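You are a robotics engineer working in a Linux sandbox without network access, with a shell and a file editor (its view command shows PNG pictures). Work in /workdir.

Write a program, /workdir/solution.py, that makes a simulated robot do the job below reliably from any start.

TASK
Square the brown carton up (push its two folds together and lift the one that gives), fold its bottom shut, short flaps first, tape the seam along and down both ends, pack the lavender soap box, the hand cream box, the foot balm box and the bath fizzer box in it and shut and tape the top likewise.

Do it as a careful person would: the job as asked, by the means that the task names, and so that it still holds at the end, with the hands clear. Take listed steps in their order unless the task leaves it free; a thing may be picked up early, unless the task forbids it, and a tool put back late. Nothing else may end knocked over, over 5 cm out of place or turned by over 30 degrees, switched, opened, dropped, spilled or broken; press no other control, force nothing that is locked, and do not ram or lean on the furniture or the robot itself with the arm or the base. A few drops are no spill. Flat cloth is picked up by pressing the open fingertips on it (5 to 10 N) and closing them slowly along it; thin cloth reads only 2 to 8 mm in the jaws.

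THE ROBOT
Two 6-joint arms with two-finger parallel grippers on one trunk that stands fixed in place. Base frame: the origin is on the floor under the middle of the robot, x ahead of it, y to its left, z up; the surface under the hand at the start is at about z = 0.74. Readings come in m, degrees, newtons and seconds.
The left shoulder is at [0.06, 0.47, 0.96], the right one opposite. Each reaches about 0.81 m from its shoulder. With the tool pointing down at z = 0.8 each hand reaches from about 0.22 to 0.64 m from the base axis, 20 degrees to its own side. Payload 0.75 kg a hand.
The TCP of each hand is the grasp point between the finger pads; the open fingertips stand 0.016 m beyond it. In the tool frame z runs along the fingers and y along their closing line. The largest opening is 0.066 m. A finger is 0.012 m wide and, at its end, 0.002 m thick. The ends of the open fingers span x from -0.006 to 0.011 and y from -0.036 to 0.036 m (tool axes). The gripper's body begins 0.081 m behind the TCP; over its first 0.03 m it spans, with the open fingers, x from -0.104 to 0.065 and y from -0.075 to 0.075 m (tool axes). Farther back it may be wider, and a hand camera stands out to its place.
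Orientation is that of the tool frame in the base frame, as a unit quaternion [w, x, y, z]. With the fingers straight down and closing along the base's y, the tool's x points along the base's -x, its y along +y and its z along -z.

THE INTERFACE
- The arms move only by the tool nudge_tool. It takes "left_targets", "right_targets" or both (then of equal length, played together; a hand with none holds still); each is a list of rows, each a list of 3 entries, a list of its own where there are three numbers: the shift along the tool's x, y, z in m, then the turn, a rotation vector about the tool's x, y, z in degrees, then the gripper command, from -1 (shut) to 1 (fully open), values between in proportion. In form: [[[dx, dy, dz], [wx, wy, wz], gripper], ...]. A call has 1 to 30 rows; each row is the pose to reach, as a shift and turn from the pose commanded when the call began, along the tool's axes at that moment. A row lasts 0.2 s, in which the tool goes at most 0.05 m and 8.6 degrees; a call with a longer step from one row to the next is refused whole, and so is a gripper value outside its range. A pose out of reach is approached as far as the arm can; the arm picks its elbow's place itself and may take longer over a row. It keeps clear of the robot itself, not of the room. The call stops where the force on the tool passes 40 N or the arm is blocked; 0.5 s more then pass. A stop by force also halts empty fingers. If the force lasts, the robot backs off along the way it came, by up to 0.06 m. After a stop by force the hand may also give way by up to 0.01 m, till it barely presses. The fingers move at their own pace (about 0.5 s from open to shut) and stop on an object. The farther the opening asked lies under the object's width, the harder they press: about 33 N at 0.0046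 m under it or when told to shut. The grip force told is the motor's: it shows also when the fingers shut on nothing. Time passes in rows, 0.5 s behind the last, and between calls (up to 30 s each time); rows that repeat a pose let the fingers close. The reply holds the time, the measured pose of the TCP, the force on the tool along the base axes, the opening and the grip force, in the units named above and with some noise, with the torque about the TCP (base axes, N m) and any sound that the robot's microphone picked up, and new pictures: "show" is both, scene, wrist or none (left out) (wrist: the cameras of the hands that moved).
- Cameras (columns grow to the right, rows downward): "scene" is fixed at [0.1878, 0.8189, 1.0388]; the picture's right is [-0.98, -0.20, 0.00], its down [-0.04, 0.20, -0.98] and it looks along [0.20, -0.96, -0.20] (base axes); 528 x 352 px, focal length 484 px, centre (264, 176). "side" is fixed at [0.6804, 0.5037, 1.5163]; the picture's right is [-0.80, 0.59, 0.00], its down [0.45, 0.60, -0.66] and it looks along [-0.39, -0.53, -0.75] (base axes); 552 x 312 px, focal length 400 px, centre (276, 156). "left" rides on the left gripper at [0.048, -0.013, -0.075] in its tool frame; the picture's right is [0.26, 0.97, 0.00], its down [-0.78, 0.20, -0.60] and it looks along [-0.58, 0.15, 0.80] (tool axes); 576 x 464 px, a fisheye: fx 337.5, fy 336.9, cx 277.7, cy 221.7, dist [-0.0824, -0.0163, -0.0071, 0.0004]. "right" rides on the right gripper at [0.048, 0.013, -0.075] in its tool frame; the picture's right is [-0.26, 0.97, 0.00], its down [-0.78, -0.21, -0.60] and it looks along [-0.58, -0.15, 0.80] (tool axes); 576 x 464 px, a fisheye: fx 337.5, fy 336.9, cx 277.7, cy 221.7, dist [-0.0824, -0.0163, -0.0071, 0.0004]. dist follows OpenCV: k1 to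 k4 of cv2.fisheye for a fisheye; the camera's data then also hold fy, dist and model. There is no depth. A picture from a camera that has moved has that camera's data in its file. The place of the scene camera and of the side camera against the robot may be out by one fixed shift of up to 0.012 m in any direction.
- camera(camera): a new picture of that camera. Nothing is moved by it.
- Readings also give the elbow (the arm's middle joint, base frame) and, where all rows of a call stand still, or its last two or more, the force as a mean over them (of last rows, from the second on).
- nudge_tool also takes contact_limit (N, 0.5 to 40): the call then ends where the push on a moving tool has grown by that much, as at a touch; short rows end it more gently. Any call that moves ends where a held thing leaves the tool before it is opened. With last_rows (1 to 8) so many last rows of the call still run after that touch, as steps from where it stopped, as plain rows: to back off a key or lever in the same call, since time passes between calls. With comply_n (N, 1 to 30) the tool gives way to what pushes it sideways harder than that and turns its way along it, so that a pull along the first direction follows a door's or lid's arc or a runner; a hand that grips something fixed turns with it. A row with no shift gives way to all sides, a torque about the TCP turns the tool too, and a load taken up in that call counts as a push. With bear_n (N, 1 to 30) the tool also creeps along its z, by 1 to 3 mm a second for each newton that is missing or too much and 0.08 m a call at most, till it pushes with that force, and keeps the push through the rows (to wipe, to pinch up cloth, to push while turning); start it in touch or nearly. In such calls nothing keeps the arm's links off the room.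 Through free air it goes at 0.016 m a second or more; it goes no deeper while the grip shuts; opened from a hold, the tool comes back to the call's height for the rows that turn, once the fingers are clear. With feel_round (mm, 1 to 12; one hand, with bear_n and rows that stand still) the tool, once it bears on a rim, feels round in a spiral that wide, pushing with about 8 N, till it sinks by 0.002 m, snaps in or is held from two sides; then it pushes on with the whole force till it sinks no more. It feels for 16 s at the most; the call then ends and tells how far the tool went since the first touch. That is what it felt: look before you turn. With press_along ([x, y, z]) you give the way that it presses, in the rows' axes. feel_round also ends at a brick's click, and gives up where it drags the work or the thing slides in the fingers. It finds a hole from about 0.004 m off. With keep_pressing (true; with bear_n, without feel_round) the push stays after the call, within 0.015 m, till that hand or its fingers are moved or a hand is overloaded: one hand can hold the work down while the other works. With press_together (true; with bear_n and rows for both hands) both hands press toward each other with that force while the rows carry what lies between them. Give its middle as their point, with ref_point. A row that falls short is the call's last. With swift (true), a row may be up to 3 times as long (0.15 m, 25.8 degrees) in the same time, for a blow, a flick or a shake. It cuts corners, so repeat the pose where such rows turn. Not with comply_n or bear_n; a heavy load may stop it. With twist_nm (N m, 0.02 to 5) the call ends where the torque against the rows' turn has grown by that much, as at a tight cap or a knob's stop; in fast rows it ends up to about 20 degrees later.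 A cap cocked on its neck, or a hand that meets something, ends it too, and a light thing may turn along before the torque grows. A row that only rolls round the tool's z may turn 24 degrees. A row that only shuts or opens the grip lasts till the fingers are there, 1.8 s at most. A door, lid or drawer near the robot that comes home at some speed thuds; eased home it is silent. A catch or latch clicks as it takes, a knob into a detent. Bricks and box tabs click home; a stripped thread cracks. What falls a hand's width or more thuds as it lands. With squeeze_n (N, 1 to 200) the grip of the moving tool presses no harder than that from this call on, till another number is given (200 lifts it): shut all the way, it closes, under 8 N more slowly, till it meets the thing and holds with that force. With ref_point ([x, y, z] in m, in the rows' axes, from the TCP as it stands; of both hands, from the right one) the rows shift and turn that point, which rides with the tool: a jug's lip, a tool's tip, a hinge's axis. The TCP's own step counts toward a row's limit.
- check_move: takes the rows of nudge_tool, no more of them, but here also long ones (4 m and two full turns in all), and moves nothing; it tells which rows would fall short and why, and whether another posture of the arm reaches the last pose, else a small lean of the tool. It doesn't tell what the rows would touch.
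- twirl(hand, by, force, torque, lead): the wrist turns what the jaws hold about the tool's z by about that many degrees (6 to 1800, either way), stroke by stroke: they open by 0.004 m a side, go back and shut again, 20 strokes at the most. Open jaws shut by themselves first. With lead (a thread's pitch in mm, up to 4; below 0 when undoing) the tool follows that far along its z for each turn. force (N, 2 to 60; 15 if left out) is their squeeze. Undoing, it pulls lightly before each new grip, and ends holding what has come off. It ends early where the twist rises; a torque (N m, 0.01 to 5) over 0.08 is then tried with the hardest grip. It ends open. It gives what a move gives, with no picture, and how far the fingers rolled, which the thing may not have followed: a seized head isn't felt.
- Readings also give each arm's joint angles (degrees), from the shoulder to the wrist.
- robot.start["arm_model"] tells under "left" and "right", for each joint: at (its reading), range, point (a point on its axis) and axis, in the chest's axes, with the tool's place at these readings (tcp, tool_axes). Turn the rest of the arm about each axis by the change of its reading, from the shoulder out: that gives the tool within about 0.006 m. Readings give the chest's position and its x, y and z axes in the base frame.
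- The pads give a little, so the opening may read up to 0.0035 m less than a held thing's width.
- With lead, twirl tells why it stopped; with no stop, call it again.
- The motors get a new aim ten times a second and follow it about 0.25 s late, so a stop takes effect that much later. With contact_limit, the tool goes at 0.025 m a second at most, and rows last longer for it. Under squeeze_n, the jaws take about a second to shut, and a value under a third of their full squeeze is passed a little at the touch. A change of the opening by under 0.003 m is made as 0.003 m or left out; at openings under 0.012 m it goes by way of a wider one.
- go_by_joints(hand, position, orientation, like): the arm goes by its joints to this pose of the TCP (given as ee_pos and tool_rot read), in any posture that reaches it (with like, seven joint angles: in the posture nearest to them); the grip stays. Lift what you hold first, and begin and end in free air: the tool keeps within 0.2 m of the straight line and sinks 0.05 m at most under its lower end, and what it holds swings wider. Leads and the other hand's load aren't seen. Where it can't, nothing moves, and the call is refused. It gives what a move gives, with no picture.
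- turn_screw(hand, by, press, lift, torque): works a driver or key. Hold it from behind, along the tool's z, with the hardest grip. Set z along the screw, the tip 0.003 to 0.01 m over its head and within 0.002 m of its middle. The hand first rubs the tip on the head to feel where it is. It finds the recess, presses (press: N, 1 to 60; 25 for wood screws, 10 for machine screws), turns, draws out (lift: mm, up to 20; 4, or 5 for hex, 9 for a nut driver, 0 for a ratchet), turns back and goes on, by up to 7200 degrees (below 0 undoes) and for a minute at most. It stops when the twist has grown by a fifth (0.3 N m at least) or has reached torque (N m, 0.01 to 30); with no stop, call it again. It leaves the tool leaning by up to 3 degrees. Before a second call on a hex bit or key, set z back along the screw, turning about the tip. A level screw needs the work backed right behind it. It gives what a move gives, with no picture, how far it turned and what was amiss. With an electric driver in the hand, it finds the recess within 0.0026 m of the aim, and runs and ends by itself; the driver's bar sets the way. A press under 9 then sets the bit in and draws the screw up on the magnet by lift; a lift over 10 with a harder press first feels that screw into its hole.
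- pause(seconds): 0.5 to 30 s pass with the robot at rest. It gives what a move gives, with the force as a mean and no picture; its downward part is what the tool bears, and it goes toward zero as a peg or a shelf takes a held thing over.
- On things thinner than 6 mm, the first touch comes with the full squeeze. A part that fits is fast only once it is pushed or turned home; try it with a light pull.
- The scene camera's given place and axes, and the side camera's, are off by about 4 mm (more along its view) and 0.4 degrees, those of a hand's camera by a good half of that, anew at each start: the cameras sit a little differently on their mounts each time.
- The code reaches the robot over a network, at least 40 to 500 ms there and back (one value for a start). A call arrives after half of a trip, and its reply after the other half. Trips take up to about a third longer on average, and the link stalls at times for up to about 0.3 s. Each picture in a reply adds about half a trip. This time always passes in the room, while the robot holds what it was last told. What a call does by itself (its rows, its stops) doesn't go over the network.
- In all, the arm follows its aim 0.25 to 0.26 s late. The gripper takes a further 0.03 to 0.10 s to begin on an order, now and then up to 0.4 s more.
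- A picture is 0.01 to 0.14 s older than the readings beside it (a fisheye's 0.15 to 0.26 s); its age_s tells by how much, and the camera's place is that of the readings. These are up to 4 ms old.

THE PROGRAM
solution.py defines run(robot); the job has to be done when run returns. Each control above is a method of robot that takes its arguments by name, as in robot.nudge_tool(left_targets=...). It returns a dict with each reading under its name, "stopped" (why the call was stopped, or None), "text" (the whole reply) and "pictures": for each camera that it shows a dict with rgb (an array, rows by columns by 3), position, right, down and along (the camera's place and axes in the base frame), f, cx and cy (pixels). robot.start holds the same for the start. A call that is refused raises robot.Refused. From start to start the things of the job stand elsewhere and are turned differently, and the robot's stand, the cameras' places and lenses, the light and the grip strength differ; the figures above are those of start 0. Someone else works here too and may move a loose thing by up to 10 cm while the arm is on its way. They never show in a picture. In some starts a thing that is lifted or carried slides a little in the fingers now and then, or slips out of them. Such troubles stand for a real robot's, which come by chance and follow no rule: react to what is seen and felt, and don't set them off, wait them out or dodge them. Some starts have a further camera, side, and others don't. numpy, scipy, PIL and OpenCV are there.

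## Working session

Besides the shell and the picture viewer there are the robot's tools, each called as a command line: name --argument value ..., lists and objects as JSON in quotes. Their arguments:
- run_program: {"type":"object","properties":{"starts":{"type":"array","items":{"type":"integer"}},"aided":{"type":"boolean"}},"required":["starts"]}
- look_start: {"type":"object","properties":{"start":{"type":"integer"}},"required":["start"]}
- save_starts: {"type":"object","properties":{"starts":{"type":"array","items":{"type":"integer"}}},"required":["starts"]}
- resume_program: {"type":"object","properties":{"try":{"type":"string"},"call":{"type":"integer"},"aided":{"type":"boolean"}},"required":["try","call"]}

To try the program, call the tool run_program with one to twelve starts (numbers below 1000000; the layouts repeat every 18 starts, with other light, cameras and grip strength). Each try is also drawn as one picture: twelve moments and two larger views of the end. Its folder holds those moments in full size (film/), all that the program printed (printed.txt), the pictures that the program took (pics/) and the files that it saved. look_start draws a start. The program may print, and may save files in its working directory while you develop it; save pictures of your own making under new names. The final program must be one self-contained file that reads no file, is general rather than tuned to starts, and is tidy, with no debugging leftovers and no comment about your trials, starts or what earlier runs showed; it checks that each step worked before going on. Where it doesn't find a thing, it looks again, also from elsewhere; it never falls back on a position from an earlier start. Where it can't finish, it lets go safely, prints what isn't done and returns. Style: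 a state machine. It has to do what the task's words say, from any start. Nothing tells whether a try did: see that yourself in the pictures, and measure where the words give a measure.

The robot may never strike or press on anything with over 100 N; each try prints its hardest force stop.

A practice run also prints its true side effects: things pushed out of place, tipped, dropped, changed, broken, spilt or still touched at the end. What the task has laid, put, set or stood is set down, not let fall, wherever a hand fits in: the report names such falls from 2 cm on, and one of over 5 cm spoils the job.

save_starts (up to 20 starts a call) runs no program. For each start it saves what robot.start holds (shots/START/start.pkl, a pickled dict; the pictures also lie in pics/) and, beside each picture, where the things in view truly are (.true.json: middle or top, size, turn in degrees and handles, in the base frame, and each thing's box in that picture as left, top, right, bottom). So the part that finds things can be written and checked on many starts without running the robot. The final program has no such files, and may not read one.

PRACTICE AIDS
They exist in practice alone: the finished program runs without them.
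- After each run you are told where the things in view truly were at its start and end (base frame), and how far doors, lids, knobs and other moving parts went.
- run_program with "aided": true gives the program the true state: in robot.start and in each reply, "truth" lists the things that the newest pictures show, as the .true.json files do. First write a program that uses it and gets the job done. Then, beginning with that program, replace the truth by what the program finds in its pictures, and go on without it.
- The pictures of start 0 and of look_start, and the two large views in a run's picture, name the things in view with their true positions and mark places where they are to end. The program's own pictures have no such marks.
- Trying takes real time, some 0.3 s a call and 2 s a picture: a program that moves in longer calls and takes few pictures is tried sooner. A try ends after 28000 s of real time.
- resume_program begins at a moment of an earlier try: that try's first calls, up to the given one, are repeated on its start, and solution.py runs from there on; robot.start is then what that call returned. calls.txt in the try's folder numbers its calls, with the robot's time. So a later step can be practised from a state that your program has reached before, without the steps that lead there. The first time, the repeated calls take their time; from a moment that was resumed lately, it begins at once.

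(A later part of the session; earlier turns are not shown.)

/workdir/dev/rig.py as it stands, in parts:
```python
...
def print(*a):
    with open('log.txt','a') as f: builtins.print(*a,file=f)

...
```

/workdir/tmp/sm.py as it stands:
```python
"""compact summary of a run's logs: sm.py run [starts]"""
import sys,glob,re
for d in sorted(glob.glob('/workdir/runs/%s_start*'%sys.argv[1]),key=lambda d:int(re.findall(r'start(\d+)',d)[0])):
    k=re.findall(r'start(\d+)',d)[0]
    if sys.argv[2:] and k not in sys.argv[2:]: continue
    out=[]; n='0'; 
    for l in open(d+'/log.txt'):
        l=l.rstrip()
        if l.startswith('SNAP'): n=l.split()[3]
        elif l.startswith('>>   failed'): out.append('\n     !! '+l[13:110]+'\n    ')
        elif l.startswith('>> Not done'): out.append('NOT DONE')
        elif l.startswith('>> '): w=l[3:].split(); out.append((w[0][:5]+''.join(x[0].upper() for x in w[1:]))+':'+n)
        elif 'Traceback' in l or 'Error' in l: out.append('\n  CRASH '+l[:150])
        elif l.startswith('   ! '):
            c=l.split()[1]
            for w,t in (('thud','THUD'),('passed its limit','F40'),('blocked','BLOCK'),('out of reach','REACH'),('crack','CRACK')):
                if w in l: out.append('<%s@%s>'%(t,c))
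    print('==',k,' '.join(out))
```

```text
truly, at the start (base frame, m): brown carton middle [0.369, -0.094, 0.742], turned -1.0 degrees; lavender soap box middle [0.457, 0.183, 0.759], turned 147.0 degrees; brown carton inside top [0.368, -0.138, 0.813], turned -1.0 degrees; hand cream box middle [0.405, 0.116, 0.761], turned 147.0 degrees; foot balm box middle [0.345, 0.264, 0.758], turned 147.0 degrees; bath fizzer box middle [0.291, 0.197, 0.769], turned 147.0 degrees; brown carton left bottom flap middle [0.337, -0.176, 0.748], turned to 0.0 degrees (shut 90.0, open 0.0); brown carton left wall middle [0.338, -0.093, 0.748], turned to 2.0 degrees (shut 90.0, open 0.0); brown carton front bottom flap middle [0.367, -0.18, 0.742], turned to 0.0 degrees (shut 90.0, open 0.0); brown carton left top flap middle [0.34, -0.011, 0.748], turned to 0.0 degrees (shut 90.0, open 0.0); grey gift tray middle [0.378, 0.187, 0.746], turned 147.0 degrees; brown carton front top flap middle [0.37, -0.007, 0.742], turned to 0.0 degrees (shut 90.0, open 0.0); brown carton back wall middle [0.508, -0.096, 0.751], turned to 178.0 degrees (shut 90.0, open 0.0); brown carton back bottom flap middle [0.507, -0.182, 0.751], turned to 0.0 degrees (shut 90.0, open 0.0); brown carton back top flap middle [0.51, -0.01, 0.751], turned to 0.0 degrees (shut 90.0, open 0.0); brown carton right bottom flap middle [0.537, -0.179, 0.744], turned to -0.0 degrees (shut 90.0, open 0.0)
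truly, at the end (base frame, m): brown carton middle [0.436, -0.458, 0.742], turned -145.0 degrees; lavender soap box middle [0.46, 0.187, 0.759], turned 150.0 degrees; brown carton inside top [0.41, -0.421, 0.813], turned -145.0 degrees; hand cream box middle [0.413, 0.116, 0.761], turned 150.0 degrees; foot balm box middle [0.343, 0.26, 0.758], turned 150.0 degrees; bath fizzer box middle [0.294, 0.19, 0.769], turned 150.0 degrees; brown carton back bottom flap middle [0.29, -0.456, 0.821], turned to -0.6 degrees (shut 90.0, open 0.0); brown carton back wall middle [0.34, -0.526, 0.821], turned to 147.4 degrees (shut 90.0, open 0.0); brown carton right bottom flap middle [0.258, -0.483, 0.78], turned to 0.6 degrees (shut 90.0, open 0.0); brown carton back top flap middle [0.39, -0.596, 0.821], turned to 0.3 degrees (shut 90.0, open 0.0); brown carton left bottom flap middle [0.423, -0.366, 0.783], turned to -0.5 degrees (shut 90.0, open 0.0); brown carton left wall middle [0.471, -0.433, 0.783], turned to 32.6 degrees (shut 90.0, open 0.0); brown carton front bottom flap middle [0.386, -0.387, 0.742], turned to 0.6 degrees (shut 90.0, open 0.0); brown carton left top flap middle [0.519, -0.5, 0.784], turned to -1.1 degrees (shut 90.0, open 0.0); brown carton front top flap middle [0.486, -0.528, 0.742], turned to 0.3 degrees (shut 90.0, open 0.0); tape gun middle [0.411, -0.681, 0.769], turned 13.0 degrees
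truly, parts that move: brown carton left bottom flap turns from 90 (shut) to 0 (open) degrees: 0 at the start, -1.1 to 8.8 on the way, -0.5 at the end; brown carton left wall turns from 90 (shut) to 0 (open) degrees: 2 at the start, 2 to 135 on the way, 32.6 at the end; brown carton front bottom flap turns from 90 (shut) to 0 (open) degrees: 0 at the start, 0 to 2.6 on the way, 0.6 at the end; brown carton left top flap turns from 90 (shut) to 0 (open) degrees: 0 at the start, -1.7 to 2 on the way, -1.1 at the end; brown carton front top flap turns from 90 (shut) to 0 (open) degrees: 0 at the start, 0 to 3 on the way, 0.3 at the end; brown carton back wall turns from 90 (shut) to 0 (open) degrees: 178 at the start, 45 to 178 on the way, 147.4 at the end; brown carton back bottom flap turns from 90 (shut) to 0 (open) degrees: 0 at the start, -1.2 to 13.4 on the way, -0.6 at the end; brown carton back top flap turns from 90 (shut) to 0 (open) degrees: 0 at the start, 0 to 2.2 on the way, 0.3 at the end

start 22: the program ran to its end; ended at 2413 s after 1354 calls; force stops 1, the hardest at 40 N; side effects: none; picture: runs/083_start22/film.png
truly, at the start (base frame, m): brown carton middle [0.417, -0.106, 0.742], turned -78.0 degrees; lavender soap box middle [0.43, 0.198, 0.759], turned 6.0 degrees; brown carton inside top [0.373, -0.116, 0.813], turned -78.0 degrees; hand cream box middle [0.427, 0.283, 0.761], turned 6.0 degrees; foot balm box middle [0.567, 0.207, 0.758], turned 6.0 degrees; bath fizzer box middle [0.566, 0.293, 0.769], turned 6.0 degrees; grey gift tray middle [0.493, 0.245, 0.746], turned 6.0 degrees; brown carton left bottom flap middle [0.33, -0.095, 0.748], turned to 0.0 degrees (shut 90.0, open 0.0); brown carton front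 bottom flap middle [0.332, -0.125, 0.742], turned to 0.0 degrees (shut 90.0, open 0.0); brown carton left wall middle [0.41, -0.077, 0.748], turned to 2.0 degrees (shut 90.0, open 0.0); brown carton back bottom flap middle [0.363, -0.262, 0.751], turned to 0.0 degrees (shut 90.0, open 0.0); brown carton left top flap middle [0.491, -0.059, 0.748], turned to 0.0 degrees (shut 90.0, open 0.0); brown carton right bottom flap middle [0.373, -0.29, 0.744], turned to -0.0 degrees (shut 90.0, open 0.0); brown carton back wall middle [0.447, -0.243, 0.751], turned to 178.0 degrees (shut 90.0, open 0.0); brown carton front top flap middle [0.501, -0.088, 0.742], turned to 0.0 degrees (shut 90.0, open 0.0); brown carton right wall middle [0.453, -0.273, 0.744], turned to 2.0 degrees (shut 90.0, open 0.0)
truly, at the end (base frame, m): brown carton middle [0.333, -0.179, 0.792], turned 156.0 degrees; brown carton front top flap middle [0.348, -0.146, 0.843], turned to 90.4 degrees (shut 90.0, open 0.0); brown carton left top flap middle [0.421, -0.14, 0.838], turned to 92.6 degrees (shut 90.0, open 0.0); grey gift tray middle [0.493, 0.258, 0.746], turned 7.0 degrees; tape gun middle [0.567, -0.452, 0.769], turned -17.0 degrees; brown carton left wall middle [0.454, -0.154, 0.792], turned to 88.2 degrees (shut 90.0, open 0.0); brown carton right top flap middle [0.301, -0.084, 0.836], turned to 95.7 degrees (shut 90.0, open 0.0); brown carton back top flap middle [0.374, -0.078, 0.843], turned to 90.6 degrees (shut 90.0, open 0.0)
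truly, parts that move: brown carton left bottom flap turns from 90 (shut) to 0 (open) degrees: 0 at the start, 0 to 156.3 on the way, 89.9 at the end; brown carton front bottom flap turns from 90 (shut) to 0 (open) degrees: 0 at the start, -1.5 to 90.8 on the way, 90.3 at the end; brown carton left wall turns from 90 (shut) to 0 (open) degrees: 2 at the start, 2 to 135 on the way, 88.2 at the end; brown carton back bottom flap turns from 90 (shut) to 0 (open) degrees: 0 at the start, -7.1 to 90.8 on the way, 90.2 at the end; brown carton left top flap turns from 90 (shut) to 0 (open) degrees: 0 at the start, 0 to 149.5 on the way, 92.6 at the end; brown carton right bottom flap turns from 90 (shut) to 0 (open) degrees: -0 at the start, -0 to 168.1 on the way, 89.8 at the end; brown carton back wall turns from 90 (shut) to 0 (open) degrees: 178 at the start, 45 to 178 on the way, 91.8 at the end; brown carton front top flap turns from 90 (shut) to 0 (open) degrees: 0 at the start, -153 to 90.8 on the way, 90.4 at the end

start 23: the program ran to its end; ended at 1749 s after 923 calls; force stops 0; side effects: none; picture: runs/083_start23/film.png
truly, at the start (base frame, m): brown carton middle [0.452, -0.243, 0.742], turned -113.0 degrees; lavender soap box middle [0.405, 0.017, 0.759], turned 37.0 degrees; brown carton inside top [0.411, -0.225, 0.813], turned -113.0 degrees; hand cream box middle [0.359, 0.089, 0.761], turned 37.0 degrees; foot balm box middle [0.518, 0.096, 0.758], turned 37.0 degrees; bath fizzer box middle [0.474, 0.169, 0.769], turned 37.0 degrees; grey gift tray middle [0.435, 0.09, 0.746], turned 37.0 degrees; brown carton back wall middle [0.398, -0.371, 0.751], turned to 178.0 degrees (shut 90.0, open 0.0); brown carton back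 bottom flap middle [0.318, -0.338, 0.751], turned to 0.0 degrees (shut 90.0, open 0.0); brown carton front bottom flap middle [0.373, -0.209, 0.742], turned to 0.0 degrees (shut 90.0, open 0.0); brown carton left wall middle [0.464, -0.215, 0.748], turned to 2.0 degrees (shut 90.0, open 0.0); brown carton right wall middle [0.386, -0.399, 0.744], turned to 2.0 degrees (shut 90.0, open 0.0); brown carton left bottom flap middle [0.388, -0.183, 0.748], turned to 0.0 degrees (shut 90.0, open 0.0); brown carton right bottom flap middle [0.31, -0.367, 0.744], turned to -0.0 degrees (shut 90.0, open 0.0); brown carton back top flap middle [0.477, -0.405, 0.751], turned to 0.0 degrees (shut 90.0, open 0.0); brown carton front top flap middle [0.532, -0.276, 0.742], turned to 0.0 degrees (shut 90.0, open 0.0)
truly, at the end (base frame, m): brown carton middle [0.379, -0.243, 0.792], turned 164.0 degrees; brown carton front top flap middle [0.389, -0.209, 0.843], turned to 90.4 degrees (shut 90.0, open 0.0); brown carton right top flap middle [0.333, -0.155, 0.838], turned to 91.9 degrees (shut 90.0, open 0.0); tape gun middle [0.493, -0.551, 0.769], turned 21.0 degrees; brown carton left top flap middle [0.461, -0.192, 0.839], turned to 90.7 degrees (shut 90.0, open 0.0); brown carton back top flap middle [0.405, -0.138, 0.843], turned to 90.4 degrees (shut 90.0, open 0.0); brown carton right wall middle [0.299, -0.146, 0.792], turned to 88.5 degrees (shut 90.0, open 0.0); brown carton left wall middle [0.495, -0.2, 0.792], turned to 88.5 degrees (shut 90.0, open 0.0); brown carton back wall middle [0.414, -0.104, 0.792], turned to 91.5 degrees (shut 90.0, open 0.0)
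truly, parts that move: brown carton back wall turns from 90 (shut) to 0 (open) degrees: 178 at the start, 45 to 178 on the way, 91.5 at the end; brown carton back bottom flap turns from 90 (shut) to 0 (open) degrees: 0 at the start, -7.8 to 90.8 on the way, 90.4 at the end; brown carton front bottom flap turns from 90 (shut) to 0 (open) degrees: 0 at the start, 0 to 90.7 on the way, 90.2 at the end; brown carton left wall turns from 90 (shut) to 0 (open) degrees: 2 at the start, 2 to 135 on the way, 88.5 at the end; brown carton right wall turns from 90 (shut) to 0 (open) degrees: 2 at the start, 2 to 135 on the way, 88.5 at the end; brown carton left bottom flap turns from 90 (shut) to 0 (open) degrees: 0 at the start, 0 to 153.4 on the way, 89.9 at the end; brown carton right bottom flap turns from 90 (shut) to 0 (open) degrees: -0 at the start, -0 to 170.6 on the way, 89.9 at the end; brown carton back top flap turns from 90 (shut) to 0 (open) degrees: 0 at the start, -151.4 to 90.5 on the way, 90.4 at the end

start 24: the program ran to its end; ended at 1421 s after 743 calls; force stops 3, the hardest at 54 N; side effects: care tray was pushed out of place; picture: runs/083_start24/film.png
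truly, at the start (base frame, m): brown carton middle [0.36, -0.14, 0.742], turned -118.0 degrees; lavender soap box middle [0.466, 0.273, 0.759], turned 172.0 degrees; brown carton inside top [0.321, -0.119, 0.813], turned -118.0 degrees; hand cream box middle [0.449, 0.189, 0.761], turned 172.0 degrees; foot balm box middle [0.33, 0.296, 0.758], turned 172.0 degrees; bath fizzer box middle [0.311, 0.213, 0.769], turned 172.0 degrees; grey gift tray middle [0.393, 0.242, 0.746], turned 172.0 degrees; brown carton left bottom flap middle [0.302, -0.075, 0.748], turned to 0.0 degrees (shut 90.0, open 0.0); brown carton front bottom flap middle [0.284, -0.099, 0.742], turned to 0.0 degrees (shut 90.0, open 0.0); brown carton back bottom flap middle [0.217, -0.222, 0.751], turned to 0.0 degrees (shut 90.0, open 0.0); brown carton left wall middle [0.374, -0.114, 0.748], turned to 2.0 degrees (shut 90.0, open 0.0); brown carton back wall middle [0.293, -0.263, 0.751], turned to 178.0 degrees (shut 90.0, open 0.0); brown carton right bottom flap middle [0.206, -0.251, 0.744], turned to -0.0 degrees (shut 90.0, open 0.0); brown carton right wall middle [0.279, -0.29, 0.744], turned to 2.0 degrees (shut 90.0, open 0.0); brown carton left top flap middle [0.447, -0.153, 0.748], turned to 0.0 degrees (shut 90.0, open 0.0); brown carton front top flap middle [0.436, -0.182, 0.742], turned to 0.0 degrees (shut 90.0, open 0.0)
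truly, at the end (base frame, m): brown carton middle [0.35, -0.118, 0.742], turned -108.0 degrees; lavender soap box middle [0.469, 0.352, 0.759], turned 173.0 degrees; brown carton inside top [0.307, -0.105, 0.813], turned -108.0 degrees; hand cream box middle [0.452, 0.269, 0.761], turned 173.0 degrees; foot balm box middle [0.333, 0.374, 0.758], turned 173.0 degrees; bath fizzer box middle [0.314, 0.291, 0.769], turned 173.0 degrees; grey gift tray middle [0.396, 0.321, 0.746], turned 173.0 degrees; brown carton right top flap middle [0.377, -0.305, 0.744], turned to 0.0 degrees (shut 90.0, open 0.0); brown carton right wall middle [0.298, -0.281, 0.744], turned to 2.0 degrees (shut 90.0, open 0.0); brown carton back top flap middle [0.39, -0.278, 0.751], turned to 0.0 degrees (shut 90.0, open 0.0); brown carton back wall middle [0.308, -0.252, 0.751], turned to 178.0 degrees (shut 90.0, open 0.0); brown carton right bottom flap middle [0.22, -0.255, 0.744], turned to 0.1 degrees (shut 90.0, open 0.0); brown carton back bottom flap middle [0.225, -0.226, 0.751], turned to 0.0 degrees (shut 90.0, open 0.0); tape gun middle [0.528, -0.534, 0.769], turned -9.0 degrees; carton leaflet middle [0.635, -0.262, 0.873], turned -87.0 degrees
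truly, parts that move: brown carton left bottom flap turns from 90 (shut) to 0 (open) degrees: 0 at the start, 0 to 0 on the way, 0 at the end; brown carton front bottom flap turns from 90 (shut) to 0 (open) degrees: 0 at the start, 0 to 0 on the way, 0 at the end; brown carton back bottom flap turns from 90 (shut) to 0 (open) degrees: 0 at the start, 0 to 0 on the way, 0 at the end; brown carton left wall turns from 90 (shut) to 0 (open) degrees: 2 at the start, 2 to 2 on the way, 2 at the end; brown carton back wall turns from 90 (shut) to 0 (open) degrees: 178 at the start, 178 to 178 on the way, 178 at the end; brown carton right bottom flap turns from 90 (shut) to 0 (open) degrees: -0 at the start, -0 to 0.1 on the way, 0.1 at the end; brown carton right wall turns from 90 (shut) to 0 (open) degrees: 2 at the start, 2 to 2 on the way, 2 at the end; brown carton left top flap turns from 90 (shut) to 0 (open) degrees: 0 at the start, 0 to 0 on the way, 0 at the end

start 25: the program ran to its end; ended at 1354 s after 833 calls; force stops 0; side effects: none; picture: runs/083_start25/film.png
truly, at the start (base frame, m): brown carton middle [0.406, -0.129, 0.742], turned -107.0 degrees; lavender soap box middle [0.333, 0.227, 0.759], turned -19.0 degrees; brown carton inside top [0.363, -0.116, 0.813], turned -107.0 degrees; hand cream box middle [0.366, 0.306, 0.761], turned -19.0 degrees; foot balm box middle [0.462, 0.178, 0.758], turned -19.0 degrees; bath fizzer box middle [0.497, 0.256, 0.769], turned -19.0 degrees; brown carton left bottom flap middle [0.336, -0.076, 0.748], turned to 0.0 degrees (shut 90.0, open 0.0); brown carton front bottom flap middle [0.323, -0.104, 0.742], turned to 0.0 degrees (shut 90.0, open 0.0); brown carton left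 wall middle [0.415, -0.1, 0.748], turned to 2.0 degrees (shut 90.0, open 0.0); brown carton back bottom flap middle [0.282, -0.237, 0.751], turned to 0.0 degrees (shut 90.0, open 0.0); brown carton left top flap middle [0.494, -0.125, 0.748], turned to 0.0 degrees (shut 90.0, open 0.0); brown carton back wall middle [0.364, -0.263, 0.751], turned to 178.0 degrees (shut 90.0, open 0.0); brown carton front top flap middle [0.488, -0.155, 0.742], turned to 0.0 degrees (shut 90.0, open 0.0); brown carton back top flap middle [0.447, -0.288, 0.751], turned to 0.0 degrees (shut 90.0, open 0.0); grey gift tray middle [0.41, 0.243, 0.746], turned -19.0 degrees; carton leaflet middle [0.727, -0.153, 0.873], turned -99.0 degrees
truly, at the end (base frame, m): brown carton middle [0.373, -0.158, 0.861], turned -16.0 degrees; lavender soap box middle [0.343, 0.231, 0.759], turned -17.0 degrees; brown carton inside top [0.393, -0.089, 0.906], turned -16.0 degrees; hand cream box middle [0.374, 0.31, 0.761], turned -17.0 degrees; foot balm box middle [0.473, 0.185, 0.758], turned -17.0 degrees; bath fizzer box middle [0.506, 0.264, 0.769], turned -17.0 degrees; brown carton front bottom flap middle [0.383, -0.124, 0.912], turned to 90.5 degrees (shut 90.0, open 0.0); grey gift tray middle [0.419, 0.249, 0.746], turned -17.0 degrees; brown carton left bottom flap middle [0.332, -0.072, 0.905], turned to 95.7 degrees (shut 90.0, open 0.0); brown carton right bottom flap middle [0.46, -0.107, 0.903], turned to 97.9 degrees (shut 90.0, open 0.0); brown carton front top flap middle [0.374, -0.157, 0.775], turned to 0.8 degrees (shut 90.0, open 0.0); brown carton right wall middle [0.494, -0.118, 0.861], turned to 87.7 degrees (shut 90.0, open 0.0); brown carton back bottom flap middle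 [0.409, -0.056, 0.912], turned to 90.6 degrees (shut 90.0, open 0.0); brown carton left wall middle [0.298, -0.061, 0.861], turned to 87.7 degrees (shut 90.0, open 0.0); tape gun middle [0.595, -0.509, 0.769], turned -19.0 degrees
truly, parts that move: brown carton left bottom flap turns from 90 (shut) to 0 (open) degrees: 0 at the start, 0 to 160.4 on the way, 95.7 at the end; brown carton front bottom flap turns from 90 (shut) to 0 (open) degrees: 0 at the start, -1.5 to 90.6 on the way, 90.5 at the end; brown carton left wall turns from 90 (shut) to 0 (open) degrees: 2 at the start, 2 to 135 on the way, 87.7 at the end; brown carton back bottom flap turns from 90 (shut) to 0 (open) degrees: 0 at the start, -7 to 90.6 on the way, 90.6 at the end; brown carton left top flap turns from 90 (shut) to 0 (open) degrees: 0 at the start, 0 to 0 on the way, 0 at the end; brown carton back wall turns from 90 (shut) to 0 (open) degrees: 178 at the start, 45 to 178 on the way, 92.3 at the end; brown carton front top flap turns from 90 (shut) to 0 (open) degrees: 0 at the start, 0 to 5.2 on the way, 0.8 at the end; brown carton back top flap turns from 90 (shut) to 0 (open) degrees: 0 at the start, -4.7 to 1 on the way, 0.5 at the end

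start 27: the program ran to its end; ended at 1527 s after 741 calls; force stops 0; side effects: none; picture: runs/083_start27/film.png
truly, at the start (base frame, m): brown carton middle [0.348, -0.218, 0.742], turned -80.0 degrees; lavender soap box middle [0.432, 0.017, 0.759], turned 102.0 degrees; brown carton inside top [0.304, -0.225, 0.813], turned -80.0 degrees; hand cream box middle [0.348, 0.004, 0.761], turned 102.0 degrees; foot balm box middle [0.408, 0.152, 0.758], turned 102.0 degrees; bath fizzer box middle [0.323, 0.142, 0.769], turned 102.0 degrees; grey gift tray middle [0.379, 0.075, 0.746], turned 102.0 degrees; brown carton back top flap middle [0.456, -0.342, 0.751], turned to 0.0 degrees (shut 90.0, open 0.0); brown carton back wall middle [0.371, -0.356, 0.751], turned to 178.0 degrees (shut 90.0, open 0.0); tape gun middle [0.451, -0.531, 0.769], turned 6.0 degrees; brown carton back bottom flap middle [0.286, -0.37, 0.751], turned to 0.0 degrees (shut 90.0, open 0.0); brown carton left wall middle [0.343, -0.188, 0.748], turned to 2.0 degrees (shut 90.0, open 0.0); brown carton left top flap middle [0.424, -0.175, 0.748], turned to 0.0 degrees (shut 90.0, open 0.0); brown carton front top flap middle [0.433, -0.204, 0.742], turned to 0.0 degrees (shut 90.0, open 0.0); carton leaflet middle [0.679, -0.205, 0.873], turned -109.0 degrees; brown carton left bottom flap middle [0.262, -0.202, 0.748], turned to 0.0 degrees (shut 90.0, open 0.0)
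truly, at the end (base frame, m): brown carton middle [0.318, -0.263, 0.792], turned 161.0 degrees; brown carton front top flap middle [0.33, -0.229, 0.843], turned to 90.3 degrees (shut 90.0, open 0.0); brown carton left top flap middle [0.401, -0.217, 0.839], turned to 90.5 degrees (shut 90.0, open 0.0); tape gun middle [0.457, -0.533, 0.769], turned 8.0 degrees; brown carton right top flap middle [0.277, -0.171, 0.838], turned to 92.1 degrees (shut 90.0, open 0.0); brown carton back top flap middle [0.348, -0.159, 0.843], turned to 90.4 degrees (shut 90.0, open 0.0); brown carton left wall middle [0.435, -0.227, 0.792], turned to 87.6 degrees (shut 90.0, open 0.0); brown carton right wall middle [0.242, -0.161, 0.792], turned to 87.6 degrees (shut 90.0, open 0.0); brown carton back wall middle [0.36, -0.125, 0.792], turned to 92.4 degrees (shut 90.0, open 0.0)
truly, parts that move: brown carton back top flap turns from 90 (shut) to 0 (open) degrees: 0 at the start, -152.9 to 90.4 on the way, 90.4 at the end; brown carton back wall turns from 90 (shut) to 0 (open) degrees: 178 at the start, 45 to 178 on the way, 92.4 at the end; brown carton back bottom flap turns from 90 (shut) to 0 (open) degrees: 0 at the start, -7.8 to 90.8 on the way, 90.2 at the end; brown carton left wall turns from 90 (shut) to 0 (open) degrees: 2 at the start, 2 to 135 on the way, 87.6 at the end; brown carton left top flap turns from 90 (shut) to 0 (open) degrees: 0 at the start, 0 to 149.4 on the way, 90.5 at the end; brown carton front top flap turns from 90 (shut) to 0 (open) degrees: 0 at the start, -151.8 to 90.4 on the way, 90.3 at the end; brown carton left bottom flap turns from 90 (shut) to 0 (open) degrees: 0 at the start, 0 to 153.6 on the way, 89.9 at the end; brown carton front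 bottom flap turns from 90 (shut) to 0 (open) degrees: 0 at the start, 0 to 90.6 on the way, 90.2 at the end
```

```bash
cd /workdir
cat > tmp/sf.py <<'E'
"""sf.py run [starts] : only the failures and stops, compact"""
import sys,glob,re
ks=sys.argv[2:] or sorted((d.split('start')[-1] for d in glob.glob('/workdir/runs/%s_start*'%sys.argv[1])),key=int)
for k in ks:
    out=[];state='survey';n=0;end='?'
    for l in open('/workdir/runs/%s_start%s/log.txt'%(sys.argv[1],k)):
        if l.startswith('SNAP'): state,n=l.split()[1],l.split()[3]
        elif 'failed:' in l: out.append('%s@%s: %s'%(state,n,re.sub(r'stopped in row \d+ ','',l.split('failed:')[1].strip())[:85]))
        elif l.startswith('BUG'): out.append('BUG')
        elif 'Not done' in l: end='NOT DONE'
        elif l.startswith('>> finish'): end='done'
        elif l.startswith('>> retake'): out.append('retake@%s'%n)
    print('==',k,end); last=None
    for o in out:
        t=re.sub(r'@\d+|[\d.\-\[\]]','',o)
        print('    '+(o if t!=last else o.split(':')[0]+' again')); last=t
E
python3 tmp/sf.py 083
```

```text
== 12 NOT DONE
    tape_end@308: there is no tape on the far end and the near end
    pick_box@640: the hands were stopped: a row fell short
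    look_again@657: the left hand finds no way to [0.352 0.051 1.092]
    look_again@669 again
    look_again@680 again
    look_again@691 again
== 13 NOT DONE
    tape_end@360: there is no tape on the near edge
    tape_end@516: there is no tape on the seam and the near edge
    tape_end@669: there is no tape on the near edge
    tape_end@828 again
== 14 NOT DONE
== 15 done
== 16 NOT DONE
    tape_end@324: there is no tape on the far end and the seam and the near end
    tape_end@454: there is no tape on the near end
    tape_end@594: there is no tape on the near edge and the near end
    tape_end@734 again
== 17 NOT DONE
    tape_end@364: there is no tape on the far end
    tape_end@522: there is no tape on the near end
    tape_end@677 again
    tape_end@831: there is no tape on the far end
== 18 NOT DONE
    straighten@171: the carton does not stand as it should
    calibrate@250: the right camera cannot make out the flat carton
    calibrate@323 again
    calibrate@395 again
    calibrate@467 again
== 22 NOT DONE
    fetch_gun@264: the hands were stopped: (right hand): the held thing left the tool; the commanded pos
    tape_end@409: there is no tape on the seam and the near end
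    tape_end@559: there is no tape on the near end
    tape_end@727 again
    tape_end@1291: there is no tape on the far end and the seam
== 23 done
    tape_end@358: there is no tape on the near edge and the near end
== 24 NOT DONE
    align_flat@125: the hands were stopped: (right hand): the force on the tool passed its limit at 47 N 
    calibrate@159: the left camera cannot make out the tray
    align_flat@354: the hands were stopped: (right hand): the force on the tool passed its limit at 54 N 
    calibrate@391: the left camera cannot make out the tray
    align_flat@584: the hands were stopped: (right hand): the force on the tool passed its limit at 48 N 
    survey@605: the flat carton or the tray does not show
    calibrate@646: the left hand was stopped on its way: a row fell short
    survey@707: the left hand cannot reach [0.28 0.16 1.08]
    survey@717 again
    survey@727 again
== 25 NOT DONE
    tape_end@341: there is no tape on the seam and the near end
    tape_end@492: there is no tape on the near edge
    tape_end@623 again
    tape_end@763: there is no tape on the near end
== 27 done
```

```bash
cd /workdir && ls && wc -l src/*.py
```

```text
dev
pics
runs
shots
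snaps
solution.py
src
start0
tmp
   183 src/10_geometry.py
   257 src/20_motion.py
   154 src/25_space.py
   210 src/30_camera.py
    99 src/40_flat.py
    42 src/45_table.py
    93 src/50_views.py
   106 src/60_carton.py
   183 src/61_touches.py
   106 src/62_boxes.py
   165 src/65_gun.py
   298 src/70_bench.py
   530 src/80_job.py
  2426 total
```

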